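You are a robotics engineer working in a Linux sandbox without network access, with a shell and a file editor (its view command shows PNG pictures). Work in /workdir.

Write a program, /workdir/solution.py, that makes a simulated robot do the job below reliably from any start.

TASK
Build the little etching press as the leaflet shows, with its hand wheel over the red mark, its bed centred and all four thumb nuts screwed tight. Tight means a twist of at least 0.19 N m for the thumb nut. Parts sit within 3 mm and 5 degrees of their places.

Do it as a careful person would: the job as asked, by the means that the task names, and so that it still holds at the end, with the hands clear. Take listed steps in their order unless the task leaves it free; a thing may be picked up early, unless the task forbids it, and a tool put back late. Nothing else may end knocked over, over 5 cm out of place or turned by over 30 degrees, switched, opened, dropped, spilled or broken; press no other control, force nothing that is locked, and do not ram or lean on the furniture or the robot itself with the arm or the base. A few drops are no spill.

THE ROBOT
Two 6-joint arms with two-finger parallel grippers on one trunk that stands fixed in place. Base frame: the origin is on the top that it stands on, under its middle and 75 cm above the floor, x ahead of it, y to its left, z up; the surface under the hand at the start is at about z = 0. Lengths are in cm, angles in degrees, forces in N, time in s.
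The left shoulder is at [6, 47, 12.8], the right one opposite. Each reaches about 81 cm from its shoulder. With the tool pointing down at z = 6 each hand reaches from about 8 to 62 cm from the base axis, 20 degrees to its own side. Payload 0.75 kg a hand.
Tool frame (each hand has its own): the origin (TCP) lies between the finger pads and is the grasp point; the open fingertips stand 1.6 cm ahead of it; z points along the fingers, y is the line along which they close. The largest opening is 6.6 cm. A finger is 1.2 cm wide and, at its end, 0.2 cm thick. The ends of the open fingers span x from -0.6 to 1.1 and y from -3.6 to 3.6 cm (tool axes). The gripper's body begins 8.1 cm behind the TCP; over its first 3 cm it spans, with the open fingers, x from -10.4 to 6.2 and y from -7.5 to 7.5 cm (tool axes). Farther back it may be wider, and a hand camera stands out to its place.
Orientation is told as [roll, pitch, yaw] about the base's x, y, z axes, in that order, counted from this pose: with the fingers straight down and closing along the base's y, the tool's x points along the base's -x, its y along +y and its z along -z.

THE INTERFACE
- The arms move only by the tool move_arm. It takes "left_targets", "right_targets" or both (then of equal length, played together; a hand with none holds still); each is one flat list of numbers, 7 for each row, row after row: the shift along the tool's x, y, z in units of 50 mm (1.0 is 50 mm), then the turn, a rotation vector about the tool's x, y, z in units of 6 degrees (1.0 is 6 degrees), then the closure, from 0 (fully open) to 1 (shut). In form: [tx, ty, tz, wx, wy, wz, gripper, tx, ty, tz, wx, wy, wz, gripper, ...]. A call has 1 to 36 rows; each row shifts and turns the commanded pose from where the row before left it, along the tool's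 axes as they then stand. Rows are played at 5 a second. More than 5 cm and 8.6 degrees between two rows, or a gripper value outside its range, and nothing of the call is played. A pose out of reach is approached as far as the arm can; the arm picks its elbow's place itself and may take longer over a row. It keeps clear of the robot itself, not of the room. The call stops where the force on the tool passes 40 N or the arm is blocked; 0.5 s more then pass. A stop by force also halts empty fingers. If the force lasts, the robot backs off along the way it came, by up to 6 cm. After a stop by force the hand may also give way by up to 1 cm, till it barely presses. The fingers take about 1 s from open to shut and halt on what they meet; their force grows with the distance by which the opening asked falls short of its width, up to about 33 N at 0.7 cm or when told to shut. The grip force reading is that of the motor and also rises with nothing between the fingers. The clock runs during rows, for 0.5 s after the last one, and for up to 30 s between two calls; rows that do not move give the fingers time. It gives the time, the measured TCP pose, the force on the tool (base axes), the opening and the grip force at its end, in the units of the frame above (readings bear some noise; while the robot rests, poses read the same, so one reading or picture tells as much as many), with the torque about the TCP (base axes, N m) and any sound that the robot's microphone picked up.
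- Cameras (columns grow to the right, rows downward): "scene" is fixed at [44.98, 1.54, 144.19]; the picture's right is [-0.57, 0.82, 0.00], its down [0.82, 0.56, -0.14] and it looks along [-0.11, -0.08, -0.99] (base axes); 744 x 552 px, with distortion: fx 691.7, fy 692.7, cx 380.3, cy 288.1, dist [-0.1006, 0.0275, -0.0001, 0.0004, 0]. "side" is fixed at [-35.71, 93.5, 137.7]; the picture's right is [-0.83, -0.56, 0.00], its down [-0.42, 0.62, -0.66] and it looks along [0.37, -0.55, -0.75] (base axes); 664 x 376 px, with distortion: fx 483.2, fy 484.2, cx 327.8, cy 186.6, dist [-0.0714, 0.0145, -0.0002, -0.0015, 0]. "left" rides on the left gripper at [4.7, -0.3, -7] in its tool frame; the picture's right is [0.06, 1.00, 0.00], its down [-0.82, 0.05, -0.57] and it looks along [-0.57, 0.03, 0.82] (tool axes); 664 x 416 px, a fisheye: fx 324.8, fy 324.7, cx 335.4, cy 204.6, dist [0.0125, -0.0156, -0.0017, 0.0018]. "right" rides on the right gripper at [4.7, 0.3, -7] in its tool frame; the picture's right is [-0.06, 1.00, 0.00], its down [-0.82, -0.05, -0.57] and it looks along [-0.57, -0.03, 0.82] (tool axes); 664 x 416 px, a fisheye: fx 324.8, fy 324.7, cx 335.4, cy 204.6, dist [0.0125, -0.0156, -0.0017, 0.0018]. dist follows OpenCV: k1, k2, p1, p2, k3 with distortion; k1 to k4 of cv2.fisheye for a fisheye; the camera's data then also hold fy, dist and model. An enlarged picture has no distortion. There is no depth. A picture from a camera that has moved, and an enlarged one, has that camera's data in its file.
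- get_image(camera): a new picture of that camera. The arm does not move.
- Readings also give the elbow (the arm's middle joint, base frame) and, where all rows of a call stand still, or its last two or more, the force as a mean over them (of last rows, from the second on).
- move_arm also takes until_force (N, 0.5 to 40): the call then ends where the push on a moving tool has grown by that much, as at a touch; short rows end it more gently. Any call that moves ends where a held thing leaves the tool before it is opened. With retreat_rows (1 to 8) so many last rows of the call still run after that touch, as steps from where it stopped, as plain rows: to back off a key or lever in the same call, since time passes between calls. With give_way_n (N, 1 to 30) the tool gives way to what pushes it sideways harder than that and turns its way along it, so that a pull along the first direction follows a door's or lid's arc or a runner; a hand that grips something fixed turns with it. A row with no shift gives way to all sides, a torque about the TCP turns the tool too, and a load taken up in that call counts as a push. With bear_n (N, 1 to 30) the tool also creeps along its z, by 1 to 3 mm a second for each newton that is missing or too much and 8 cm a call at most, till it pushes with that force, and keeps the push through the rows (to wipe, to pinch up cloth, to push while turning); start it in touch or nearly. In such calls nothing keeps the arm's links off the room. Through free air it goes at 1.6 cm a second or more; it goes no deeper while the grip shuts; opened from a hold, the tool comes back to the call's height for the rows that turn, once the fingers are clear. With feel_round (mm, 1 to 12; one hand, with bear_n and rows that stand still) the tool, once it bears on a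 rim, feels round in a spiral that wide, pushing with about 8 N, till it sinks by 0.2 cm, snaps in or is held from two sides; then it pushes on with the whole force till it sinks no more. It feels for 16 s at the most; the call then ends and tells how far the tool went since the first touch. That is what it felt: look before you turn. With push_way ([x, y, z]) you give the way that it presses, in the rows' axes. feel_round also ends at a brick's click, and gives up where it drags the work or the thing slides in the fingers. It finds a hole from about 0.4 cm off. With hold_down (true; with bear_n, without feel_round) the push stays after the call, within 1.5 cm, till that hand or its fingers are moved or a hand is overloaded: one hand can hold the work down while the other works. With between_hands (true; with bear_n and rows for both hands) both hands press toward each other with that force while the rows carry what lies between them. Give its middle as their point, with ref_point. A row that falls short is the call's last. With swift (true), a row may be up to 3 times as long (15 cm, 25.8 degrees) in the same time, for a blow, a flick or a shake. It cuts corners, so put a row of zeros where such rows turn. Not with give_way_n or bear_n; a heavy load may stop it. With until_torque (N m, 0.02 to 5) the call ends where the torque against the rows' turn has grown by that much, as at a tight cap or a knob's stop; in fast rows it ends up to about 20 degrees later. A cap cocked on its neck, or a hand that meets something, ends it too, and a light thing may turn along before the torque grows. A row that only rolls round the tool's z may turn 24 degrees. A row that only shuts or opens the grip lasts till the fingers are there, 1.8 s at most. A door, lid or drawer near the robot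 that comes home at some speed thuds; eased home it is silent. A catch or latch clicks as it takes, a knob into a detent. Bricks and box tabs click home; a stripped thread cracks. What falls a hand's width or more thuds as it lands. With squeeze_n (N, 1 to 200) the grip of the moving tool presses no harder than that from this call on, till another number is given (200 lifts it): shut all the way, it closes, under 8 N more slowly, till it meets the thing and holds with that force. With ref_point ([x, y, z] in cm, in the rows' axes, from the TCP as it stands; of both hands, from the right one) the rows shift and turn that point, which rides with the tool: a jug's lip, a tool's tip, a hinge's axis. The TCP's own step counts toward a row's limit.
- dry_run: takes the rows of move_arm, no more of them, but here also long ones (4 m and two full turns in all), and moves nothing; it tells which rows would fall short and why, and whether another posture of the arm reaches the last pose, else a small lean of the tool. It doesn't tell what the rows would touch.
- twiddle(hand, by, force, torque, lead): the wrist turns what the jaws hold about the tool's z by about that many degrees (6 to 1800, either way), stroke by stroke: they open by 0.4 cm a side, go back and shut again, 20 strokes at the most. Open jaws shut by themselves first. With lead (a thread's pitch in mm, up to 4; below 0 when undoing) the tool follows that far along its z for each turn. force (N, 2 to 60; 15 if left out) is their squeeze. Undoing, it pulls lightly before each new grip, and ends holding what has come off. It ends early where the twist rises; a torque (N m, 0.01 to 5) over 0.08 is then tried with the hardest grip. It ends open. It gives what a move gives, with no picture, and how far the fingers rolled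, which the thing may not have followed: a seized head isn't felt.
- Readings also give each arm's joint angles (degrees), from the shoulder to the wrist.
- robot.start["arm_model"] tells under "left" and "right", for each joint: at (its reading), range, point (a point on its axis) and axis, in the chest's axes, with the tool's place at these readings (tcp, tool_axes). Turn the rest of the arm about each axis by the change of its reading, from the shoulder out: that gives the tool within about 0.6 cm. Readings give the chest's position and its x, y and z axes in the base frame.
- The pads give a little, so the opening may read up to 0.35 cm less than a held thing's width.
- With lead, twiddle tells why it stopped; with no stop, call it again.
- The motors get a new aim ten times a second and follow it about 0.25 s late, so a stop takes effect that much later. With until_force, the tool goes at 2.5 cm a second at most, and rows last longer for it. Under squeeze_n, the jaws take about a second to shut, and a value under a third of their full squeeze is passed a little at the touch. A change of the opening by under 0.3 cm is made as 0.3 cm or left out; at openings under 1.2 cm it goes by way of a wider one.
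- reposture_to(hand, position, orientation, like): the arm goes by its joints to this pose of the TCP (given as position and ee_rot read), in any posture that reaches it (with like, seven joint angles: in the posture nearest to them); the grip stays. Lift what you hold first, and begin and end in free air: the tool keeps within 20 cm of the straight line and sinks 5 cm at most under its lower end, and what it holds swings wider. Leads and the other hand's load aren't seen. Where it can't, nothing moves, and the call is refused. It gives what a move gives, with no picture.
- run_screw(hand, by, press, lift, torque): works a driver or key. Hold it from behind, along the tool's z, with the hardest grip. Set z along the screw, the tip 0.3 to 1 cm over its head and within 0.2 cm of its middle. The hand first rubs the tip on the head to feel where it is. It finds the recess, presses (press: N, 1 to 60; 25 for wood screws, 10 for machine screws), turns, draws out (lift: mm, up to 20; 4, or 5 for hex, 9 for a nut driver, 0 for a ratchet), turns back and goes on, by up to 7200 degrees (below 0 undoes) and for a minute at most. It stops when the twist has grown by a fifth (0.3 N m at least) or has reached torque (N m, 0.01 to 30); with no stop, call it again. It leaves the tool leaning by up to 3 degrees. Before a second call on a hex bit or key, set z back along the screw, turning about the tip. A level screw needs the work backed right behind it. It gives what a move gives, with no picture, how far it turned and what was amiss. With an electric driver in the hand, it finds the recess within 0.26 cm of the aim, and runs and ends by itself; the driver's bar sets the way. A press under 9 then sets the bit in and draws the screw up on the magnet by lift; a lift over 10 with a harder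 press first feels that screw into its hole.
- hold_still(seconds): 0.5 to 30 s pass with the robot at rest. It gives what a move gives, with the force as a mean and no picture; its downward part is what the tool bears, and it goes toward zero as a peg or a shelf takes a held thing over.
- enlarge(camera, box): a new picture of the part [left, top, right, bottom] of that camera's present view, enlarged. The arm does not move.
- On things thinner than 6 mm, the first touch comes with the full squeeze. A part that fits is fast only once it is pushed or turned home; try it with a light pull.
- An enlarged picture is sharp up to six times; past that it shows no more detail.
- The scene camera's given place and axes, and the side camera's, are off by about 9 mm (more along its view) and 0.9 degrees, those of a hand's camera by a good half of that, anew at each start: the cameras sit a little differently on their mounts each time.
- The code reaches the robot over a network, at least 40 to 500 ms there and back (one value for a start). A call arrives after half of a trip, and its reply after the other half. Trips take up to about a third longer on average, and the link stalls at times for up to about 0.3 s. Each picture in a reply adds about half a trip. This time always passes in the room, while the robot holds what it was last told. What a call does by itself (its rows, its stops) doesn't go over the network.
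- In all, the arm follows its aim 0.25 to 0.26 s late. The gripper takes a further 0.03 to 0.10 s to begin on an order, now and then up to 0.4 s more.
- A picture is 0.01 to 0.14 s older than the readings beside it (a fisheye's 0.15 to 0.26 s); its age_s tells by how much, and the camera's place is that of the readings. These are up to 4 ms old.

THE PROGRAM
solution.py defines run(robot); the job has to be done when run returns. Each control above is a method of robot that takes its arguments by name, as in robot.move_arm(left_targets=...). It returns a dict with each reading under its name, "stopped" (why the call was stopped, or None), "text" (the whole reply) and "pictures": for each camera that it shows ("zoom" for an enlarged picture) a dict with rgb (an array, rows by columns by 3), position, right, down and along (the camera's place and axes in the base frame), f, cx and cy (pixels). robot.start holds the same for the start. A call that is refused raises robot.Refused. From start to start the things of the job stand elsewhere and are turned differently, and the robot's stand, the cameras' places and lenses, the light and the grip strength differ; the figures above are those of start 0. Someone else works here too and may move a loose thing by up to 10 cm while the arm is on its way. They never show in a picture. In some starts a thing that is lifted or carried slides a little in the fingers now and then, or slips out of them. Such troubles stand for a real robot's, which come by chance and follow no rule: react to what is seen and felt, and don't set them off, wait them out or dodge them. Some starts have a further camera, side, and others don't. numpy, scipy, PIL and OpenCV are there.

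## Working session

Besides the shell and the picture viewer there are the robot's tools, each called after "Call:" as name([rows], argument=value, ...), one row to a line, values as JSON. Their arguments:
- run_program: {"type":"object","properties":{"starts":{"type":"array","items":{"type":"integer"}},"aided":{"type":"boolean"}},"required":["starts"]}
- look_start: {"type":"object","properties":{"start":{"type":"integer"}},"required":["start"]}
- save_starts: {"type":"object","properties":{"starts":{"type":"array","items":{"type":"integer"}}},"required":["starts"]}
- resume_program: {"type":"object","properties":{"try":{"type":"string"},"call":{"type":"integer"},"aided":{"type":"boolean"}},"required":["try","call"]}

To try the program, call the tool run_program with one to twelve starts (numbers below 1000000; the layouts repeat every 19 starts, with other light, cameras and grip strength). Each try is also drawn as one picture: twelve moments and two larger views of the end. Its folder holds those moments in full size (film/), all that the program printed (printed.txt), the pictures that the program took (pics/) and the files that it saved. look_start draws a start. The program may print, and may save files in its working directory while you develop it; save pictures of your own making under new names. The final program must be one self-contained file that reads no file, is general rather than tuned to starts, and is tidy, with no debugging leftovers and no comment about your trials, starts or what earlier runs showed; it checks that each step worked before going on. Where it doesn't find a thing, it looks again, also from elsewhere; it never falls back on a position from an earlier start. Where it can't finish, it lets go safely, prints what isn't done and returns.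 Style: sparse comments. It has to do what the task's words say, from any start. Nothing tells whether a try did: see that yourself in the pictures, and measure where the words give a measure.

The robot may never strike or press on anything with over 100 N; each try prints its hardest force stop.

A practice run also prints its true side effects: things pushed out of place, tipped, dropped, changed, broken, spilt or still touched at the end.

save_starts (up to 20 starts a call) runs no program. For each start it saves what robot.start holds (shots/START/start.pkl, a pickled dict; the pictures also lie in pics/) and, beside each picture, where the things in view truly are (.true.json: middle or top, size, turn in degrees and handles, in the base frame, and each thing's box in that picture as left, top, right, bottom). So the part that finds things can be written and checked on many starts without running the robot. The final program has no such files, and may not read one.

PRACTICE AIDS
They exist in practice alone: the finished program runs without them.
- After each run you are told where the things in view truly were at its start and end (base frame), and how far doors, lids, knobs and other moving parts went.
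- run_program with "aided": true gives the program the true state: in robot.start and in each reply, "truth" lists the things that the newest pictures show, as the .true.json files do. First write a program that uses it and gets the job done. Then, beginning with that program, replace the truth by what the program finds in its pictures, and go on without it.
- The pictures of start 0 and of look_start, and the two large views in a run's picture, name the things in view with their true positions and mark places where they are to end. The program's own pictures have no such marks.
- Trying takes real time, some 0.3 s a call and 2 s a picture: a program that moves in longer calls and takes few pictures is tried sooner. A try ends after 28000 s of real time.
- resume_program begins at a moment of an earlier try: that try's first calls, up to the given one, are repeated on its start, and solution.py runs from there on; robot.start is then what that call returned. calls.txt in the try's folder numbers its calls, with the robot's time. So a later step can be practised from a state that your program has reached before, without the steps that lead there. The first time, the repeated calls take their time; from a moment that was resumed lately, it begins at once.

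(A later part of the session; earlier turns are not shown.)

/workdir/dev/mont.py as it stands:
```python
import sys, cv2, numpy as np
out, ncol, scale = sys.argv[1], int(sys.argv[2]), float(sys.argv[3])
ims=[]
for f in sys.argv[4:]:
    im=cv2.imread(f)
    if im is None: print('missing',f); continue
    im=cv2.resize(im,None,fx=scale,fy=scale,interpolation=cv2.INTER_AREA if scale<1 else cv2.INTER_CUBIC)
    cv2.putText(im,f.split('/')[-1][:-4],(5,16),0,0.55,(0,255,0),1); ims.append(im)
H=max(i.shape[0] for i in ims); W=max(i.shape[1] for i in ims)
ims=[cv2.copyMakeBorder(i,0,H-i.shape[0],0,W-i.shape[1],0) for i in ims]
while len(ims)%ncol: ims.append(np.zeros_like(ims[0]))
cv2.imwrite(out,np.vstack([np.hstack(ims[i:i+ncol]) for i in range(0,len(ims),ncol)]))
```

```bash
cd /workdir; wc -l src/*.py; ls runs/030_start193 | grep -E "v0679|v0684|v0719|v1321|v1398|v1392"; cat src/35_find.py
```

```text
   211 src/10_geom.py
   218 src/20_shapes.py
   252 src/30_vision.py
   210 src/35_find.py
   264 src/40_arm.py
   319 src/50_plan.py
   633 src/60_job.py
  2107 total
v0679_recognise.jpg
v0679_recognise.pkl
v0684_recognise.jpg
v0684_recognise.pkl
v0719_recognise.jpg
v0719_recognise.pkl
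v1321_recognise.jpg
v1321_recognise.pkl
v1392_recognise.jpg
v1392_recognise.pkl
v1398_recognise.jpg
v1398_recognise.pkl

# ---------------------------------------------------------------- finding things

def disc(diameter):
    return cv2.getStructuringElement(cv2.MORPH_ELLIPSE, (int(diameter / Chart.STEP) | 1,) * 2)


def match(rgb, colour):
    """Like likeness, for a chart. Bare steel mirrors what is round it, and is known by standing out in light and dark."""
    if colour != "steel":
        return likeness(rgb, colour)
    grey = np.log(rgb.sum(2) + 30)
    relief = cv2.morphologyEx(grey, cv2.MORPH_CLOSE, disc(3.4)) - cv2.morphologyEx(grey, cv2.MORPH_OPEN, disc(3.4))
    return ramp(relief, 0.1, 0.4) * (1 - 0.6 * np.max([likeness(rgb, other) for other in ("wood", "teal", "red", "gold")], 0))


class Chart:
    """The table from above, pieced together from views. Rows run along x and columns along y."""

    STEP, ORIGIN, SIZE = 0.16, np.array([-6.0, -64.0]), (425, 800)
    grid = np.dstack([ORIGIN + STEP * np.indices(SIZE).transpose(1, 2, 0), np.zeros(SIZE)])

    def __init__(self, views):
        self.views, self.layers = views, {}
        self.rgb, sharpness, _ = self.layer(1.5)
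        self.shown, self.clear = sharpness > 0.18, sharpness > 0.4

    def layer(self, z):
        """The picture of the plane at height z, how well it shows each cell, and its edges."""
        if z not in self.layers:
            total, weights = np.zeros(self.grid.shape, np.float32), np.zeros(self.SIZE, np.float32)
            coarse = self.grid[2::5, 2::5] + z * Z
            for view in self.views:
                sharp = view.sharpness(coarse.reshape(-1, 3)).reshape(coarse.shape[:2])
                inside = ramp(cv2.distanceTransform((sharp > 0).astype(np.uint8), cv2.DIST_L2, 3), 1, 4)
                weight = cv2.resize((inside * sharp ** 6).astype(np.float32), self.SIZE[::-1]) ** 2
                rgb = view.sample(cv2.resize(view.project(coarse).astype(np.float32), self.SIZE[::-1]))
                total += np.minimum(rgb * view.gain, 255) * weight[..., None]
                weights += weight
            rgb, sharp = total / (weights[..., None] + 1e-20), weights ** (1 / 12)
            inner = cv2.erode(np.uint8(sharp > 0.18), disc(0.8))
            self.layers[z] = rgb, sharp, [cv2.GaussianBlur(part * inner, (0, 0), 0.8) for part in self.edges(tone(rgb), 4.0)]
        return self.layers[z]

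    @classmethod
    def cell(cls, P):
        cells = np.clip(np.round((P[..., :2] - cls.ORIGIN) / cls.STEP), 0, np.array(cls.SIZE) - 1)
        return tuple(np.moveaxis(np.nan_to_num(cells).astype(int), -1, 0))

    @staticmethod
    def edges(image, knee):
        """Edge strength, up to 1, times the cosine and the sine of twice its direction."""
        cos, sin, power = slopes(image)
        return np.array([cos, sin]) / (power + knee ** 2)

    @classmethod
    def paint(cls, image, shape, T, origin, colour=None):
        for points, own in shape.bodies:
            if colour in (None, own):
                cells = (apply(T, points)[:, 1::-1] - origin[::-1]) / cls.STEP
                cv2.fillConvexPoly(image, cv2.convexHull(np.round(16 * cells).astype(np.int32)), 1, shift=4)
        return image

    @classmethod
    def apart(cls, placed):
        """How far each cell lies from the placed shapes, seen from above."""
        image = np.zeros(cls.SIZE, np.uint8)
        for shape, T in placed:
            cls.paint(image, shape, T, cls.ORIGIN)
        return cv2.distanceTransform(1 - image, cv2.DIST_L2, 5) * cls.STEP

    def ground(self, B):
        """Which cells are table top, and which are mat. The mat is known by the colour round the base."""
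        def region(mask, width):
            mask = cv2.morphologyEx(mask.astype(np.uint8), cv2.MORPH_OPEN, disc(width))
            labels = cv2.connectedComponents(mask)[1]
            return (labels == labels[self.cell(B[:3, 3])]).astype(np.uint8)

        hue = np.log(cv2.medianBlur(self.layer(MAT)[0].astype(np.uint8), 7) + 8.0)
        hue -= hue.mean(2, keepdims=True)
        apart = self.apart([(BASE.shape, B)])
        to_mat = norm(hue - np.median(hue[(apart > 1) & (apart < 2.5) & self.shown], 0))
        to_wood = norm(hue - np.median(hue[(to_mat > 0.2) & (apart < 20) & self.shown], 0))
        seen = region((to_mat < np.minimum(to_wood, 0.2)) & self.shown | (apart < 1), 1.6) > 0
        mat = np.ones(self.SIZE, bool)
        for along in np.moveaxis(apply(inv(B), self.grid)[..., :2], -1, 0):
            counts, borders = np.histogram(along[seen], np.arange(-80, 80, 2 * self.STEP))
            wide = np.flatnonzero(counts > 0.4 * counts.max())
            mat &= (along > borders[wide[0]]) & (along < borders[wide[-1] + 1])
        table = region((to_wood < np.minimum(to_mat, 0.22)) & self.shown | (cv2.dilate(np.uint8(mat | seen), disc(6)) > 0), 1.2)
        return binary_fill_holes(cv2.morphologyEx(table, cv2.MORPH_CLOSE, disc(4.5))), mat

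    def guesses(self, kind, rest, free, count, z=None):
        """Where the outline and the colours of a kind fit best, at height z or on the table: x, y, yaw and a score."""
        hull = kind.shape.hull @ rest.T
        n = int(norm(hull[:, :2]).max() / self.STEP) + 4
        rgb, _, grain = self.layer(z or 1.5 * np.clip(np.round((MAT - hull[:, 2].min()) / 1.5), 1, 3))
        colours = {colour: np.float32(match(rgb, colour) * free) for _, colour in kind.shape.bodies}
        j, i, w, h = cv2.boundingRect(min((np.uint8(cv2.blur(mask, (5, 5)) > 0.3) for mask in colours.values()), key=np.sum))
        window = np.s_[max(i - 2 * n, 0):i + h + 2 * n, max(j - 2 * n, 0):j + w + 2 * n]
        best, turned = np.zeros((2, *free[window].shape))
        for yaw in kind.yaws(rest, 15 if n < 15 else 7.5):
            patches = {colour: self.paint(np.zeros((2 * n + 1,) * 2, np.float32), kind.shape, frame(R=rot(Z * yaw) @ rest),
                                          np.full(2, -n * self.STEP), colour) for colour in colours}
            pattern = self.edges(cv2.GaussianBlur(np.max(list(patches.values()), 0), (0, 0), 0.8), 0.25)
            score = 0.1 + sum(cv2.filter2D(a[window], -1, b) for a, b in zip(grain, pattern / np.hypot(*pattern).sum()))
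            for colour, patch in patches.items():
                share = cv2.filter2D(colours[colour][window], -1, patch / patch.sum())
                score *= 0.15 + 0.85 * ramp(share, 0, 0.6) if colour == "steel" else share ** 2
            turned[score > best], best = yaw, np.maximum(best, score * free[window])
        found = []
        for _ in range(count):
            i, j = np.unravel_index(best.argmax(), best.shape)
            if best[i, j] > 0.04:
                found.append((*self.grid[window][i, j, :2], turned[i, j], best[i, j]))
            cv2.circle(best, (int(j), int(i)), max(9, n // 2), 0, -1)
        return found

    def beside(self, kind, free, count, heights, hint):
        """Poses in which a thing may lie on the table."""
        many = count + 1 + 9 * (kind is SLEEVE and hint is None)
        guesses = [(rest, x, y, yaw + more) for rest in kind.rests for x, y, yaw, _ in self.guesses(kind, rest, free, many)
                   for more in kind.yaws(rest, 180)]
        if kind.small:    # its outline tells little of how it lies
            spots = np.array([guess[1:3] for guess in guesses] + ([] if hint is None else [hint[:2, 3]]))
            guesses = [(rest, *spot, yaw) for i, spot in enumerate(spots) if (norm(spots[:i] - spot) > 0.7).all()
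                       for rest in kind.rests for yaw in kind.yaws(rest, 45)]
        return [kind.lying(rest, x, y, heights[self.cell(np.array([x, y]))], yaw) for rest, x, y, yaw in guesses]

    def upon(self, kind, free, heights, known):
        """Poses in which a thing may lie upon the known shapes, flat or with one end up; the likeliest first."""
        free = free & (self.apart(known) < 2)
        guesses = [(score, frame((x, y, z), rot(Z * (yaw + more)) @ rest)) for z in np.arange(1.5, 11, 1.5) for rest in kind.rests[:2]
                   for x, y, yaw, score in self.guesses(kind, rest, free, 4, z) for more in kind.yaws(rest, 180)]
        steps = np.arange(0.75, -2.1, -0.25)[:, None] * Z
        for _, T in sorted(guesses, key=lambda guess: -guess[0]):
            pivot = np.cross(Z, T[:3, np.ptp(kind.shape.hull, axis=0).argmax()])
            for tip in (0,) if kind.small else (0, 20, -20):
                pose = twist(np.r_[O, tip * pivot], T[:3, 3]) @ T
                P = apply(pose, 0.9 * kind.shape.skin[::3]) + steps[:, None]
                room = np.minimum(outside(P.reshape(-1, 3), known).reshape(len(P), -1) + 0.25, P[..., 2] - heights[self.cell(P)]).min(1)
                for i in np.flatnonzero((room[:-1] > 0) & (room[1:] <= 0))[:1]:
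                    yield shifted(pose, steps[i])

    def find(self, kind, count, area, heights, known, hint=None, fallen=False):
        """Fits of up to count things of a kind in the area, the likeliest first: beside the known shapes or, if fallen, upon them."""
        apart = self.apart([(shape, T) for shape, T in known if shape is kind.shape or not fallen])
        free = area & self.shown & (apart > 0.3)
        starts = itertools.islice(self.upon(kind, free, heights, known), 48) if fallen else self.beside(kind, free, count, heights, hint)
        fits, found = [], []
        for T in [*starts] + ([] if hint is None else [hint]):
            fit = Fit(self.showing(kind, T, known), kind.shape, T, loose((0.4, 0.4, 0.3), (4, 4, 14 if kind.small else 5)), others=known)
            if fit.score > 0.25 and area[self.cell(fit.T[:3, 3])]:
                fits += [fit, self.rested(kind, fit, heights)]
        for fit, bonus in zip(fits, itertools.cycle((-0.025, 0))):
            fit.worth = fit.score * fit.count / (fit.count + 12) - self.oddness(kind, fit.T, heights, known) + bonus
            if hint is None:
                fit.worth -= 0.1 * (apart[self.cell(fit.T[:3, 3])] < 0.7)
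            else:
                fit.worth += 0.03 * (fit.T[2, :3] @ hint[2, :3] > 0.98 and fit.T[:3, 1] @ hint[:3, 1] > 0.9)
        for fit in sorted(fits, key=lambda fit: -fit.worth):
            taken = known + [(kind.shape, other.T) for other in found]
            if fit.worth > 0.28 and len(found) < count and outside(apply(fit.T, 0.7 * kind.shape.skin), taken).min() > 0:
                found.append(fit)
                fit.T = shifted(fit.T, max(0, -self.margins(kind, fit.T, heights)[1] - 0.2) * Z)
                if kind is BLOCK and abs(fit.T[2, 2]) > 0.7:
                    up, down = sorted((fit.T, fit.T @ frame(R=rot(180 * X))), key=lambda T: -T[2, 2])
                    fit.T = up if Fit(fit.views, NOTCH, up, loose(0.03, 0.2), search=False).score > 0.1 else down
        return found

    def showing(self, kind, T, known):
        """The views that show a thing best."""
        ring = circle(T[:3, 3] + 0.7 * Z, Z, 0.5 * norm(kind.shape.hull).max(), 8)[0]
        worth = [view.sharpness(ring, known).mean() for view in self.views]
        return [self.views[i] for i in np.argsort(worth)[:-4:-1] if worth[i] > 0.35 * max(worth)]

    def margins(self, kind, T, heights):
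        """How far a thing is above the ground, at the least and at the most, where a step in it is not known exactly."""
        P = apply(T, kind.shape.skin)
        floors = heights[self.cell(P[:, None] + circle(O, Z, 0.4, 4)[0])]
        return (P[:, 2] - floors.max(1)).min(), (P[:, 2] - floors.min(1)).min()

    def oddness(self, kind, T, heights, known):
        """How unlikely a pose is for a thing at rest."""
        least, most = self.margins(kind, T, heights)
        if least > 0.1:
            least = min(least, outside(apply(T, kind.shape.skin), known).min() + 0.2)
        skew = kind.small * min(np.abs(angle(T[:3, 2], Z) - [0, 90, 180])) / 10
        tall = kind in (BLOCK, BAR) and abs(T[2, 0]) > 0.7
        return np.clip(0.25 * (max(least, -most) - 0.1), 0, 0.12) + 0.02 * (T[2, 2] < 0.9) + min(0.04 * skew, 0.08) + 0.08 * tall

    def rested(self, kind, fit, heights):
        """The nearest fit in which the thing lies on the ground."""
        up = fit.T[2, :3]
        level = np.sign(up) * (np.abs(up) == np.abs(up).max())
        if kind.small and abs(up[2]) < 0.7:
            level = up * [1, 1, 0]
        if kind.cradle:
            level = Z
        T = frame(fit.T[:3, 3], swing(fit.T[:3, :3] @ level, Z) @ fit.T[:3, :3])
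        P, sides = apply(T, kind.shape.skin), np.array(across(Z) if not kind.cradle else T[:3, :2].T)
        limits = [(None, None)] + [(-slope, slope) for slope in (0.3 * (not kind.cradle), 0.3)]
        if kind.small or not kind.grasps:
            limits[1:] = [(0, 0)] * 2
        floors = heights[self.cell(T[:3, 3] if kind.small else P)]
        rise, *slopes = linprog(X, -np.c_[np.ones(len(P)), (P - T[:3, 3]) @ sides.T], P[:, 2] - floors, bounds=limits).x
        eye = fit.views[0].T[:3, 3]
        T = frame(T[:3, 3] + rise * (eye - T[:3, 3]) / (eye[2] - T[2, 3]), swing(Z, Z - slopes @ sides) @ T[:3, :3])
        give = 1 + 3 * (norm(slopes) > 0.01)
        return Fit(fit.views, kind.shape, T, loose((0.1, 0.1, 0.04 * give), (0.2 * give, 0.2 * give, 2)), others=fit.others)
```

```bash
cd /workdir; cat src/60_job.py
```

```text
# ---------------------------------------------------------------- the job

class Unfinished(Exception):
    """The job cannot go on."""


class Load:
    """What a hand holds; grasp is the tool's pose in the part's frame."""

    def __init__(self, arm, thing, grasp, width):
        self.arm, self.thing, self.grasp, self.width = arm, thing, grasp, width

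    @property
    def pose(self):
        return self.arm.pose @ inv(self.grasp)


class Job:
    def __init__(self, robot):
        self.link = Link(robot)
        self.arms = [Arm(self.link, name) for name in ("left", "right")]
        self.space = Space(self.arms)
        self.seats = leaflet()
        self.seat, self.load, self.out = None, None, set(self.arms)
        self.looked, self.fitted = None, None    # what was seen from where the hand now is; a part let go at its seat
        self.error = frame()    # from where the base should be to where it was seen from there
        self.losses, self.eased = 0, False
        self.failures, self.doubts = [], []    # tool poses that did not work; places where no part was to be had

    # moving about

    def carried(self, arm):
        shape = hand_shape(round(arm.read("grip_width"), 1))
        if self.load and self.load.arm is arm:
            shape = Shape().include(shape).include(self.load.thing.shape, inv(self.load.grasp))
        return shape

    def nearest(self, point):
        return min(self.arms, key=lambda arm: norm(point - arm.shoulder))

    def travel(self, arm, T):
        for other in self.out - {arm}:
            self.park(other)
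        self.out.add(arm)
        self.go(arm, T)

    def go(self, arm, T):
        goal = arm.body.joints(T)[0]
        path = self.space.route(arm, self.carried(arm), goal) if np.isfinite(goal).all() else None
        if path is None:
            raise Stopped("no free way")
        arm.bias[:] = 0
        arm.follow(path)

    def park(self, arm):
        self.go(arm, frame((33, 42 * arm.side, 25), DOWN))
        self.out.discard(arm)

    def back_off(self, arm):
        """Up, and away from the arm's foot, as far as the arm reaches or till it is over everything."""
        arm.order, T = None, arm.pose
        lowest, out = apply(T, self.carried(arm).hull)[:, 2].min(), (T[:3, 3] - arm.shoulder) * [1, 1, 0]
        up = Z + 0.6 * unit(out) * (norm(out) < 17)
        path = arm.body.joints([shifted(T, h * up) for h in np.arange(0.5, max(CRUISE - lowest, 1), 0.5)])
        path = path[np.cumprod(path[:, 2] > 12) > 0]
        with contextlib.suppress(Stopped):
            if len(path):
                arm.follow(path, 1.5)

    # looking round

    def vantage(self, arm, point, spin, out, aside):
        for lean in (*range(0, 40, 5), -15, -30, -45):
            R = rot(Z * heading(point - arm.shoulder)) @ rot([aside, -out - lean, 0]) @ rot(Z * spin) @ DOWN
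            T = frame(point - R @ (arm.body.camera[:3, 3] + [-8, 0, 22.5]), R)
            T[2, 3] = max(T[2, 3], 17.5)
            if self.space.room(arm, arm.body.joints(T))[0] > 0 and self.space.clearance(self.carried(arm), T)[0] > 1:
                return T
        raise Stopped("no such view")

    def spot_base(self, view):
        """Looks for the base where it is expected, and else by its red mark."""
        fits, eye, press = [], view.T[:3, 3], self.space.press()
        held = [(self.load.thing.shape, self.load.pose)] if self.load else []
        for _ in range(0 if self.space.B is None else 3):
            fits.append(Fit([view], press, self.space.B, loose(0.5, 2.5), eye, held))
            if fits[-1].score > 0.55:
                break
        else:
            chart = Chart([view])
            for (x, y, yaw, _), more in itertools.product(chart.guesses(MARK, MARK.rests[0], chart.shown, 4), (0, 180)):
                T = frame((x, y, PLATE), rot(Z * (yaw + more))) @ frame(6.8 * Y)
                fits.append(Fit([view], press, T, loose((0.5, 0.5, 1), (3, 3, 6)), np.array([x, y, PLATE]), held))
        for fit in sorted(fits, key=lambda fit: -fit.score)[:1]:
            fit = Fit([view], press, fit.T, loose(0.5, 2.0), eye, held, search=False)
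            if fit.score > 0.5 and fit.count > 90:
                return fit
        return None

    def circle_base(self, arm):
        """Views of the base from one side after another, each with its fit or None."""
        angles = [(0, 5, 0), (70, 30, 0), (140, 15, 25), (60, 10, -25), (-60, 35, 15), (-130, 10, -20), (-50, 10, 28)]
        for i, (spin, out, aside) in enumerate(angles + list(RNG.uniform((-150, 0, -28), (150, 35, 28), (14, 3)))):
            guess = np.array([32, 6 * arm.side, PLATE]) + min(i, 6) * RNG.uniform(-2, 2, 3) * [1, 2, 0]
            try:
                self.travel(arm, self.vantage(arm, (guess if self.space.B is None else self.space.B[:3, 3]) + 3 * Z, spin, out, aside))
            except Stopped:
                continue
            view = arm.look()
            yield view, self.spot_base(view)
        raise Unfinished("the press's base was not found")

    def calibrate(self, arm):
        """Learns the arm's true geometry from the base, and its camera's colour cast. Returns the views."""
        space, views, settled = self.space, [], self.space.B is not None
        for view, fit in self.circle_base(arm):
            views.append(view)
            if fit:
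                if space.B is None:
                    space.rebase(fit.T)
                space.B = arm.body.learn(view.q, view.T, fit, space.B, settled)
            if arm.body.agreed >= 7:
                arm.balance(views[-4:], apply(space.B, np.array([(x, y, MAT - PLATE) for x in range(-8, 9) for y in (-9.3, 9.3)])))
                return [arm.mount(view, view.q) for view in views]

    def survey(self, arm, cells, views=(), height=23):
        """Takes pictures till all the cells have been seen well."""
        space, views = self.space, list(views)

        def worth(view):
            return ramp(view.sharpness(cells, space.stand + space.placed()[:1]), 0.55, 0.8)

        seen, options, chosen = np.max([np.zeros(len(cells))] + [worth(view) for view in views], 0), [], []
        for cell in cells[RNG.integers(len(cells), size=260)]:
            R = rot(Z * heading(cell - arm.shoulder)) @ rot(Y * RNG.uniform(-12, 25)) @ rot(Z * RNG.uniform(0, 360)) @ DOWN
            reach = np.clip(norm((cell - arm.shoulder)[:2]) + RNG.uniform(-8, 8), 22, 46)
            T = frame(arm.shoulder * [1, 1, 0] + reach * unit((cell - arm.shoulder) * [1, 1, 0]) + height * Z, R)
            q = arm.body.joints(T)[0]
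            if space.room(arm, q)[0] > 0.5 and space.clearance(hand_shape(OPEN), T)[0] > 1:
                options.append((T, worth(arm.mount(arm.lens, q))))
        while options and len(chosen) < 9:
            T, gain = max(options, key=lambda option: np.maximum(option[1] - seen, 0).sum())
            if np.maximum(gain - seen, 0).sum() < 3:
                break
            chosen.append(T)
            seen = np.maximum(seen, gain)
        while chosen:
            T = chosen.pop(np.argmin(norm((arm.body.joints(chosen) - arm.q) * [2, 1, 1, 1, 1, 1])))
            try:
                self.travel(arm, T)
                views.append(arm.look())
            except Stopped:
                self.back_off(arm)
        return views

    def cells(self, arm):
        P = np.array([(x, y, 1.0) for x in range(0, 57, 2) for y in range(-59, 60, 2)])
        P[:, 2] = np.maximum(self.space.heights[Chart.cell(P)] + 0.5, 1)
        return P[(P[:, 1] * arm.side > -8) & (self.space.stand[0][0].distance(P) > 1.5)
                 & ((P[:, 0] > 10) | (np.abs(P[:, 1]) < 45)) & self.space.table[Chart.cell(P)]]

    def note(self, chart, kind, area):
        """Adds the missing parts of a kind that the chart shows in the area. A doubtful one gets a close look first."""
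        space, doubtful = self.space, []
        area = area & chart.clear & (sum(norm(chart.grid - p) < 1.5 for p in self.doubts) < 2)
        for form, fallen in ((kind.cradled, False), (kind, False), (kind, True)):
            known = space.placed() + space.cradles() * (form is kind)
            for fit in chart.find(form, space.missing(kind) + 2, area, space.heights, known, None, fallen) if form and space.missing(kind) else ():
                thing = Thing(kind, fit.T, form is not kind)
                if fit.worth < 0.5 or fallen:
                    doubtful.append((fit.worth - 0.05 * fallen, thing))
                elif space.wants(thing):
                    space.add(thing)
        for _, thing in sorted(doubtful, key=lambda pair: -pair[0])[:space.missing(kind) + 3]:
            if not space.wants(thing):
                continue
            if any(self.recognise(arm, thing, True) for arm in itertools.islice(self.sides(thing.T[:3, 3]), 2)):
                space.add(thing)
            else:
                self.doubts.append(thing.T[:3, 3] * [1, 1, 0])

    def explore(self):
        views = []
        for arm in self.arms:
            arm.grip(OPEN)
        for arm in self.arms[::-1]:
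            views += self.survey(arm, self.cells(arm), self.calibrate(arm))
        self.stock(Chart(views))

    def stock(self, chart):
        space = self.space
        space.table, space.mat = chart.ground(space.B)
        apart = Chart.apart(space.stand)
        space.table |= apart < 4    # a part can lie on the flange of an arm's foot
        space.inland = (cv2.erode(np.uint8(space.table), disc(3)) > 0) & (apart > 1.6) & (Chart.grid[..., 0] > -1)
        space.rebase(space.B)
        for kind in KINDS:
            self.note(chart, kind, space.inland)

    def review(self, chart, area):
        """Forgets the loose parts that the chart does not show where they were. Gives their kinds."""
        space, gone = self.space, []
        for thing in space.things[:]:
            if not thing.seated and (area & chart.clear)[Chart.cell(thing.T[:3, 3])]:
                others = space.placed([thing])
                fit = Fit(chart.showing(thing.kind, thing.T, others), thing.shape, thing.T, loose(0.2, 2.0), others=others)
                if fit.count > 25 and fit.score < 0.25:
                    space.take(thing)
                    gone.append(thing.kind)
        return gone

    def search(self, kind, near=None):
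        """Looks for a missing part, first round where it was and then everywhere. Returns whether one was found."""
        space = self.space
        missing, middle = space.missing(kind), O if near is None else near
        arms = sorted(self.arms, key=lambda arm: norm(middle - arm.shoulder))
        rounds = [(arms[0], 18, 14, space.inland)] * (near is not None)
        rounds += [(arm, height, 200, ground) for height, ground in ((22, space.inland), (18, space.table)) for arm in arms]
        for arm, height, radius, ground in rounds:
            cells = self.cells(arm)
            cells = cells[norm(cells - middle) < radius]
            if len(cells):
                arm.grip(OPEN)
                chart, area = Chart(self.survey(arm, cells, height=height)), norm(Chart.grid - middle) < radius + 4
                for sought in dict.fromkeys([*self.review(chart, area), kind]):
                    self.note(chart, sought, area & ground)
            if space.missing(kind) < missing:
                return True
        return False

    def lost(self, thing):
        self.space.take(thing)
        self.losses += 1
        self.doubts.append(thing.T[:3, 3] * [1, 1, 0])
        self.search(thing.kind, self.doubts[-1])

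    # close looks

    def sides(self, point):
        """Brings a hand's camera to one view of a point after another."""
        arm = self.nearest(point)
        for spin, out, aside in RNG.uniform((-150, -5, -15), (150, 20, 15), (12, 3)):
            try:
                self.travel(arm, self.vantage(arm, point, spin, out, aside))
            except Stopped:
                self.back_off(arm)
            else:
                yield arm

    def recognise(self, arm, thing, doubtful=False):
        """Renews a loose part's pose from the hand's camera. Returns whether it is there."""
        space, kind = self.space, thing.kind
        arm.grip(OPEN)
        views, others = arm.study(apply(thing.T, kind.shape.hull)), space.placed([thing])
        if space.on_base(thing):
            fits = [Fit(views, kind.shape, thing.T, loose(0.25, 3.0), others=others)]
        else:
            near = space.table & (norm(Chart.grid - thing.T[:3, 3] * [1, 1, 0]) < 3.5)
            others += space.vacant * (not thing.cradled)
            fits = Chart(views).find(kind.cradled if thing.cradled else kind, 1, near, space.heights, others, thing.T)
        for fit in map(lengthwise, fits):
            needed = 2.2 if doubtful else 1.0 if norm((fit.T - thing.T)[:3, 3]) < 0.35 else 1.9
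            if (fit.score - 0.25) * np.sqrt(min(fit.count, 150)) > needed:
                turned = kind is TOP and fit.T[:3, 1] @ thing.T[:3, 1] < 0    # the wheel can be out of view
                thing.T = fit.T @ frame(R=HALF[int(turned)])
                return True
        return False

    def refind(self, arm, thing):
        if self.recognise(arm, thing):
            return
        if self.space.on_base(thing):
            self.fitted = thing
        else:
            self.lost(thing)

    def base_seen(self, arm, views):
        """The motion from where the base should be to where these views put it. A base that has slid is followed."""
        space = self.space
        held = [(self.load.thing.shape, self.load.pose)] if self.load else []

        def close():
            return Fit(views, BASE.shape, space.B, loose(0.06, 0.2), views[0].T[:3, 3], space.placed()[1:] + held, search=False)

        fit = close()
        if fit.score < 0.47 and fit.count > 30:
            wide = Fit(views, space.press(), space.B, loose((0.5, 0.5, 0.05), (0.15, 0.15, 2.5)), others=held)
            space.rebase((wide if wide.score > 0.47 else next(fit for _, fit in self.circle_base(arm) if fit)).T)
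            fit = close()
        return fit.T @ inv(space.B) if fit.score > 0.35 else frame()

    def inspect(self):
        """Renews the pose of the load in the fingers. Returns the views, or None if it is not seen there."""
        load, arm = self.load, self.load.arm
        shape, pad = load.thing.shape, apply(arm.pose, (PAD, 0, 0.9))
        views = arm.study(apply(load.pose, shape.hull))
        fits = [Fit(views, shape, load.pose, loose((0.2, 0.08, 0.2), (1.5, 3, 1.5), arm.pose), pad)]
        for tip in (0, 12, -12, 25, -25, 40, -40) * (fits[0].score < 0.5):
            T = twist(np.r_[O, arm.pose[:3, 1] * tip], pad) @ load.pose
            fits.append(Fit(views, shape, T, loose((0.7, 0.1, 0.4), (2, 6, 2), arm.pose), pad))
        best = lengthwise(max(fits, key=lambda fit: fit.score))
        if best.score < 0.35:
            return None
        load.grasp = inv(best.T) @ arm.pose
        return views

    def check_seat(self):
        """Looks, from more sides if need be, whether the part has come to rest in its seat, or else where it is."""
< truncated lines 310-314 >
...arm.study(apply(thing.T, thing.shape.hull))
            error = self.base_seen(arm, views[-2:])
            for view in views[-2:]:
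                view.T = inv(error) @ view.T
            others = space.placed([thing])
            best = lengthwise(Fit(views, thing.shape, thing.T, loose(seat.play, 0.7), others=others))
            if best.score < 0.6:
                rivals = [Fit(views, thing.shape, shifted(thing.T, rise * Z), loose((0.2, 0.2, 0.3), 4.0), others=others)
                          for rise in np.arange(0, seat.entry + 0.7, 0.6)]
                rivals = [fit for fit in rivals if fit.score > best.score + 0.07 and fit.T[2, 3] > best.T[2, 3] - 0.15]
                best = max(rivals + [best], key=lambda fit: fit.score * fit.count / (fit.count + 12))
            if best.count > 30 and best.score > 0.45 - 0.05 * i and (np.abs(gap(inv(thing.T) @ best.T, frame())) <= seat.slack).all():
                self.fitted, thing.seated, seat.thing = None, True, thing
                return
        self.fitted, thing.T = None, best.T
        if best.score < 0.42:
            self.lost(thing)
        elif seat.kind is BAR and norm((inv(space.B @ seat.T) @ thing.T)[:3, 3] - 0.62 * Z) < 0.28:    # it rests on the roller's end
            self.eased = not self.eased
            if self.eased:
                self.fitted = thing
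                self.ease_roller()

    def measure(self, arm, thing, prior):
        """Renews the pose of a part in the press. Gives its place in the base's frame."""
        views = arm.study(apply(thing.T, thing.shape.hull))
        error = self.base_seen(arm, views)
        others = [(other, error @ T) for other, T in self.space.placed([thing])]
        fit = lengthwise(Fit(views, thing.shape, error @ thing.T, prior, others=others))
        if fit.score < 0.35:
            raise Stopped(f"the {thing.kind.name} is not seen")
        thing.T = inv(error) @ fit.T
        return fit.T[:3, 3], (inv(self.space.B) @ thing.T)[:3, 3]

    # handling

    def holds(self):
        """Whether the load is still between the fingers; if not, it is looked for."""
        load = self.load
        if load.arm.read("grip_width") > load.width - 0.75:
            return True
        self.load, load.thing.T = None, load.pose
        self.back_off(load.arm)
        if norm((self.space.B @ self.seat.T - load.thing.T)[:2, 3]) < 2:
            self.space.things.append(load.thing)
            self.fitted = load.thing
        else:
            self.search(load.thing.kind, load.thing.T[:3, 3] * [1, 1, 0])
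        return False

    def pick(self, move):
        arm, thing = move.arm, move.stop.thing
        tips = corners((0, -move.opening / 2, TIP), (1, move.opening / 2, TIP))
        arm.grip(move.opening)
        top = min(apply(thing.T, thing.shape.hull)[:, 2].max() - apply(move.above(0), tips)[:, 2].min(), 3.0)
        arm.lower(move.above(top + 0.5), tips, 2.0)
        arm.settle(move.above(top + 0.5), tips, (0.15, 0.15, 0.3))
        if all(arm.lower(move.above(height), tips, 1.0) for height in [top - 1] * int(top > move.rise + 1.8) + [move.rise]):
            arm.settle(move.above(move.rise), tips, (0.25, 0.25, 0.15), 2)
            if abs(arm.grip(0) + 0.1 - move.width) < 0.45:
                held = inv(arm.pose) @ thing.T
                held[1, 3] = 0
                self.load = Load(arm, thing, inv(held), move.width)
                self.space.take(thing)
        if not self.load:
            self.failures.append((arm, move.above(0)))
            arm.grip(move.opening)
        arm.bias[:] = 0
        arm.glide(move.hover, 1.2)
        thing.misses += not self.load
        if thing.misses > 2 and not self.load:
            self.lost(thing)

    def release(self, move):
        load, self.load = self.load, None
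        load.thing.T = load.pose
        self.space.things.append(load.thing)
        load.arm.grip(move.opening)
        load.arm.bias[:] = 0
        here = load.arm.pose
        load.arm.glide(shifted(here, (move.hover[2, 3] - here[2, 3]) * Z), 1.2)

    def put_down(self, move):
        arm, hull = move.arm, apply(inv(move.tool), self.load.thing.shape.hull)
        if arm.lower(move.above(2.4), hull, 2.0) and arm.lower(move.above(0.9), hull, 1.5):
            arm.settle(move.above(0.9), hull, (0.3, 0.3, 0.25))
            arm.lower(move.above(-0.15), hull, 0.6)
        self.release(move)

    def set_aside(self):
        move = Plan(self.space, self.seat, [], self.load, []).aside()
        self.travel(move.arm, move.hover)
        self.put_down(move)

    def insert(self, move):
        """Lines the load up over its seat, lowers it by steps and lets it go. Where it catches on the way, it is lifted and tried again."""
        arm, seat, shape = move.arm, self.seat, self.load.thing.shape
        low = apply(move.pose, shape.hull)[:, 2] < move.pose[2, 3] - 0.2
        points = apply(inv(move.tool), shape.hull[low] * [0.75, 0.75, 1])

        def at(height, aside=O):
            return shifted(self.error @ move.above(height), aside)

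        steps = [*np.arange(seat.entry - 1, move.rise + 0.3, -2.0), move.rise]
        arm.lower(at(seat.entry + 0.35), points, 1.5)
        arm.settle(at(seat.entry + 0.35), points, (0.07, 0.07, 0.22), 12)
        if arm.lower(at(steps.pop(0)), points, 0.4):
            for aside in [O, O, *circle(O, Z, 0.08, 3)[0]]:
                while steps and arm.lower(at(steps[0], aside), points, 0.6):
                    steps.pop(0)
                if not steps:
                    if seat.kind in (BLOCK, BAR):    # their play on the posts goes outward, away from the rollers' ends
                        arm.glide(at(move.rise, 0.035 * seat.T[1, 3] * self.space.B[:3, 1]))
                    self.fitted = self.load.thing
                    return self.release(move)
                arm.bias[:] = 0
                arm.glide(at((arm.pose - at(0))[2, 3] + 0.6), 0.8)
                arm.settle(at((arm.pose - at(0))[2, 3]), points, (0.07, 0.07, 0.3), 3)
        self.failures.append((arm, move.above(0)))
        arm.bias[:] = 0
        arm.glide(move.hover, 1.2)

    def approach(self, move):
        """Goes over a stop and looks at the part to be taken, or at the one in the hand."""
        arm = move.arm
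        self.travel(arm, move.hover)
        self.looked = move.stop.thing or self.load
        if not self.load:
            self.refind(arm, self.looked)
        elif self.holds():
            views = self.inspect()
            self.error = self.base_seen(arm, views) if views and move.stop.seat else frame()
            self.load.thing.misses += not views
            if not views and self.load.thing.misses % 2:
                self.set_aside()

    def step(self):
        """Does the next thing toward filling the seat."""
        space, seat = self.space, self.seat
        if self.load and not self.holds():
            return
        if self.fitted:
            return self.check_seat()
        things = [thing for thing in space.things if thing.kind is seat.kind and not thing.seated]
        if not self.load and not things:
            if not self.search(seat.kind):
                raise Unfinished(f"no {seat.kind.name} was found that the fingers can take")
            return
        things = list(filter(space.on_base, things)) or things
        moves = Plan(space, seat, things, self.load, self.failures).moves
        if not moves and not self.load and self.looked is not things[0]:
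            self.looked = things[0]
            for arm in self.sides(things[0].T[:3, 3]):
                return self.refind(arm, things[0])
        awkward = not moves and not self.load
        if awkward:    # it is laid in the open first: taken near an end or, if small, from any side as if it stood upright
            things[0].T = frame(things[0].T[:3, 3]) if seat.kind.small else things[0].T
            moves = Plan(space, seat, things[:1], None, self.failures, seat.kind.ends).moves
        if not moves:
            return self.set_aside() if self.load else self.lost(things[0])
        move = moves[0]
        try:
            if self.looked is not (move.stop.thing or self.load) or not alike(move.hover, move.arm.pose):
                return self.approach(move)
            self.looked = None
            (self.pick if not self.load else self.insert if move.stop.seat else self.put_down)(move)
        except Stopped:
            self.failures.append((move.arm, move.above(0)))
            raise
        if self.load and awkward:
            self.set_aside()

    def fill(self, seat):
        """Brings a part to its seat, a step at a time, and plans anew after each look."""
        self.seat, self.failures, self.doubts, self.losses, self.eased = seat, [], [], 0, False
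        for _ in range(70):
            try:
                self.step()
            except Stopped:
                self.looked = None
                for arm in self.out:
                    self.back_off(arm)
            if seat.thing:
                return
            if self.losses > 7:
                break
        raise Unfinished(f"a {seat.kind.name} could not be put in its place")

    def stroke(self, arm, fast, twist_wanted):
        """Turns the nut between the fingers, bearing down so that the base stays put. Gives the twist that it took, if it came to a stop."""
        reached = 0
        arm.anchor(0.55)
        if not (arm.roll(285, until_torque=0.12) if fast else arm.roll(175, 5, until_torque=0.1)):
            arm.anchor(0.55)
            for _ in range(16):
                arm.roll(3)
                reached = max(reached, arm.read("ft_torque")[2])
                if reached > twist_wanted:
                    break
        arm.anchor()
        return reached

    def tighten(self, seat):
        """Turns a nut down stroke by stroke, slowly for the last two turns, till it has taken well over the twist asked for."""
        nut, twist_wanted, reached = seat.thing, 0.37, 0
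        arm = self.nearest(nut.T[:3, 3])
        flats = wound_back = heading(nut.T[:3, 3] - arm.shoulder) + 150
        for _ in range(30):
            R = rot(Z * (wound_back + (flats - wound_back + 15) % 30 - 15)) @ DOWN
            try:
                arm.grip(3.8)
                if norm((arm.pose - nut.T)[:2, 3]) < 0.5:
                    arm.roll(arm.body.joints(frame(arm.pose[:3, 3], R))[0, 5] - arm.q[5])
                else:
                    self.back_off(arm)
                    self.travel(arm, frame(nut.T[:3, 3] + 4 * Z, R))
                middle, place = self.measure(arm, nut, loose((0.1, 0.1, 0.2), 1.0))
                height = place[2] - NUT_SEAT
                if reached > 0.27 and height < 0.15:
                    if reached > twist_wanted:
                        seat.tight = True
                        return self.back_off(arm)
                    twist_wanted = max(twist_wanted - 0.02, 0.31)
                T, reached = frame(middle + 1.3 * Z, R), 0
                if norm((arm.pose - T)[:2, 3]) > 1 or (arm.pose - T)[2, 3] > 0.6 and not arm.lower(T, [O], 1.5):
                    raise Stopped("the fingers are not round the nut")
                arm.settle(T, [X, -X], (0.09, 0.09, 0.15))
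                if abs(arm.grip(0) - 2.25) < 0.3:
                    reached = self.stroke(arm, height > 0.2, twist_wanted)
                    flats = heading(arm.pose[:3, 1]) + 15 * (arm.read("grip_width") > 2.32)    # it is wider across its corners
            except Stopped:
                arm.grip(3.8)
                self.back_off(arm)
        raise Unfinished("a thumb nut would not go tight")

    def slide(self, arm, T, by):
        """Takes hold of a part in the press, with the tool at T, and shifts it."""
        tips = [TIP * Z]
        arm.lower(shifted(T, 1.3 * Z), tips, 2.0)
        arm.settle(shifted(T, 1.3 * Z), tips, 0.12 + 0.18 * np.abs(unit(by) + 0.7 * Z))
        if arm.lower(T, tips, 1.0):
            arm.grip(0)
            arm.settle(shifted(arm.pose, by), tips, 0.3 - 0.24 * np.abs(unit(by)), 4)
            arm.anchor()
        arm.grip(OPEN)
        self.back_off(arm)

    def ease_roller(self):
        """Shifts the top roller along its axle, away from the bar's seat."""
        B = self.space.B
        arm = self.nearest(B[:3, 3])
        T = B @ frame(7.5 * Z, rot(-90 * arm.side * Z) @ DOWN)
        arm.grip(OPEN)
        self.travel(arm, shifted(T, 7 * Z))
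        self.slide(arm, T, -0.05 * self.seat.T[1, 3] * B[:3, 1])

    def centre_bed(self, within):
        """Looks whether the bed is centred, and else slides it there by its near end."""
        space, bed = self.space, next(seat.thing for seat in self.seats if seat.kind is BED)
        arm = self.nearest(space.B[:3, 3])
        for i in range(6):
            end = space.B @ frame((-8.5, 0, 5.95), DOWN)
            try:
                arm.grip(OPEN)
                self.travel(arm, shifted(end, 8 * Z))
                middle, place = self.measure(arm, bed, loose((0.5, 0.06, 0.05), 0.5, space.B))
                if abs(place[0]) < min(within + 0.02 * i, 0.22):
                    return
                self.slide(arm, shifted(end, middle - apply(space.B, (0, 0, place[2]))), -place[0] * space.B[:3, 0])
            except Stopped:
                arm.grip(OPEN)
                self.back_off(arm)
        raise Unfinished("the bed is not centred")

    def build(self):
        self.explore()
        for seat in self.seats:
            self.fill(seat)
            if seat.kind is NUT:
                self.tighten(seat)
            if seat.kind is BED:
                self.centre_bed(0.12)
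        self.centre_bed(0.2)

    def let_go(self):
        """Lays the load in a free place or, failing that, lowers it till it touches and leaves it there."""
        for _ in range(3):
            with contextlib.suppress(Stopped):
                return self.set_aside()
            if not self.load:
                return
        arm, self.load = self.load.arm, None
        with contextlib.suppress(Stopped):
            while arm.lower(shifted(arm.pose, -0.8 * Z), [O], 0.8):
                pass
        with contextlib.suppress(Stopped):
            arm.grip(OPEN)
        self.back_off(arm)

    def finish(self):
        if self.load:
            self.let_go()
        for arm in self.arms * 2:
            try:
                if arm in self.out:
                    arm.grip(min(arm.read("grip_width") + 1.2, OPEN))
                    self.park(arm)
            except Stopped:
                self.back_off(arm)


def run(robot):
    job = Job(robot)
    try:
        job.build()
    except Exception as trouble:
        missing = ", ".join(seat.kind.name for seat in job.seats if not seat.thing) or "nothing"
        slack = sum(seat.kind is NUT and not seat.tight for seat in job.seats)
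        print(f"Not finished: {trouble}. Not in place: {missing}. Nuts not tight: {slack}.")
    job.finish()
```

```bash
cd /workdir; cat dev/off.py; python3 dev/mont.py /tmp/m.jpg 2 0.8 runs/030_start193/v0679_recognise.jpg runs/030_start193/v0684_recognise.jpg runs/030_start193/v1392_recognise.jpg runs/030_start193/v1398_recognise.jpg
```

```text
import pickle, sys, time, glob
for f in sorted(glob.glob('/workdir/src/*.py')): exec(compile(open(f).read(), f, 'exec'))
np.set_printoptions(precision=2, suppress=True, linewidth=200)
def mkview(e, file):
    T = e['T']
    v = View(dict(rgb=cv2.imread(file)[..., ::-1], position=T[:3, 3], right=T[:3, 0], down=T[:3, 1], along=T[:3, 2], f=e['f'][0], fy=e['f'][1], cx=e['c'][0], cy=e['c'][1], dist=e['dist'], model='fisheye' if e['fisheye'] else None))
    if e.get('mount') is not None: v.blind = [(finger_shape(e.get('w', OPEN)), inv(e['mount']))]
    return v
def load8(run):
    D = pickle.load(open(f'/workdir/runs/{run}/log.pkl', 'rb'))
    return D, {e['name']: (e, mkview(e, f"/workdir/runs/{run}/{e['name']}.png")) for e in D['log'] if 'T' in e}
def bgr(v, scale=1): return cv2.resize(np.ascontiguousarray(v.rgb[..., ::-1]), None, fx=scale, fy=scale, interpolation=cv2.INTER_CUBIC)
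def overlay(v, shape, T, others=(), scale=1, im=None, r=20):
    if im is None: im = bgr(v, scale)
    t = Trace(v, shape, T, T[:3, 3], others)
    if len(t.uv) < 4: return im
    o, s = t.measure(3)
    for u, oo, ss in zip(t.uv, o, s):
        cv2.circle(im, tuple((((u + .5) * scale - .5) * 16).round().astype(int)), r, (0, 255, 0) if ss > .4 and abs(oo) < 1 else (255, 0, 255), -1, cv2.LINE_AA, 4)
    return im
def mont(ims, ncol, out='/workdir/pics/m.png', scale=1):
    ims = [cv2.resize(i, None, fx=scale, fy=scale, interpolation=cv2.INTER_AREA) for i in ims]
    H = max(i.shape[0] for i in ims); W = max(i.shape[1] for i in ims)
    ims = [cv2.copyMakeBorder(i, 0, H - i.shape[0], 0, W - i.shape[1], 0) for i in ims]
    while len(ims) % ncol: ims.append(np.zeros_like(ims[0]))
    cv2.imwrite(out, np.vstack([np.hstack(ims[i:i + ncol]) for i in range(0, len(ims), ncol)]))
import json, os, re
def jview(f):
    d = json.load(open(f[:-4] + '.json')); d['rgb'] = cv2.imread(f)[..., ::-1]; return View(d)
def unpack(e):
    T = e['T']
    v = View(dict(rgb=cv2.imdecode(e['png'], 1), position=T[:3, 3], right=T[:3, 0], down=T[:3, 1], along=T[:3, 2], f=e['f'][0], fy=e['f'][1], cx=e['c'][0], cy=e['c'][1], dist=e['dist'], model='fisheye' if e['fisheye'] else None))
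    v.blind = [(finger_shape(round(w, 1)), T) for w, T in e['blind']]; v.gain = e.get('gain', v.gain)
    return v
NAMES = {'bearing block': BLOCK, 'lower press roller': LOWER, 'thin bed roller': THIN, 'spacer sleeve': SLEEVE, 'press bed': BED, 'top press roller': TOP, 'bridge bar': BAR, 'thumb nut': NUT}
def layout(s):
    out = []
    for f in glob.glob(f'/workdir/shots/{s % 19}/**/*.true.json', recursive=True):
        d = json.load(open(f)); d = d if isinstance(d, list) else d.get('things', d)
        for t in d:
            if t['name'] in NAMES and all(norm(np.subtract(t['centre'], u['centre'])) > .5 for u in out): out.append(t)
    return out
def old_job(run, ck=None):
    d = pickle.load(open(ck or sorted(glob.glob(f'/workdir/runs/{run}/ck*.pkl'))[0], 'rb'))
    class Old: start = d['start']
    job = Job(Old)
    for a, e in zip(job.arms, d['arms']): a.body.set(e['x'])
    job.space.B = d['space']['B']
    return job, d
def survey_of(run):
    job, d = old_job(run); s = int(run.split('start')[1])
    n = sum('get_image' in l for l in open(f'/workdir/runs/{run}/calls.txt').readlines()[:d['n']])
    views = []
    for f in [f for f in sorted(glob.glob(f'/workdir/runs/{run}/pics/*.png'), key=lambda f: int(os.path.basename(f).split('_')[0])) if '/000_' not in f][:n]:
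        v = jview(f); arm = job.arms['right' in f]
        v.q = inverse(shifted(v.T @ inv(arm.body.stated), -arm.shoulder), arm.lengths)[0]
        v.arm = arm
        if np.isfinite(v.q).all(): views.append(arm.mount(v, v.q))
    truth = layout(s); low = [t for t in truth if t['name'].startswith('lower')][0]['centre']
    M = job.space.B @ inv(frame((round(low[0] - 32.85) + 27.85, low[1] - 18.5, 2)))
    return job, views, [(NAMES[t['name']], apply(M, t['centre']), t.get('tilt', 0)) for t in truth]
SURVEYS = ['011_start0', '011_start3', '011_start13', '011_start17'] + [f'014_start{s}' for s in (20, 25, 27, 28, 30, 34)]
def picmap(run):
    calls = [int(l.split()[0]) for l in open(f'/workdir/runs/{run}/calls.txt') if l.split()[-1] in ('enlarge', 'get_image')]
    files = sorted((f for f in glob.glob(f'/workdir/runs/{run}/pics/*.png') if '/000_' not in f), key=lambda f: int(os.path.basename(f).split('_')[0]))
    return dict(zip(calls[::-1], files[::-1]))
def job_at(run, n):
    class R: pass
    g = {}
    src = open('/workdir/dev/trace.py').read(); src = src[src.index('def restore'):src.index("wrap(Job, 'fill'")]
    class Dev: pass
    env = dict(globals(), Dev=Dev); exec(src, env)
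    R.start = {}
    return env['restore'](R, f'/workdir/runs/{run}/ck{n:04d}.pkl')
def views_at(job, pm, calls):
    out = []
    for c in calls:
        v = jview(pm[c]); arm = job.arms[int(v.T[1, 3] < 0) if False else LAST[0]]
        v.q = inverse(shifted(v.T @ inv(arm.body.stated), -arm.shoulder), arm.lengths)[0]
        v.T = arm.body.poses(v.q)[0] @ arm.body.camera; v.gain = arm.lens.gain; v.blind = [(finger_shape(OPEN), inv(arm.body.camera))]; out.append(v)
    return out
def study_at(job, pm, n):
    LAST[0] = int('right' in pm[n - 1]); return views_at(job, pm, (n - 1, n))
LAST = [0]
def job_before(run, n): return job_at(run, max(c for c in (int(g[-8:-4]) for g in glob.glob(f'/workdir/runs/{run}/ck*.pkl')) if c <= n))
```

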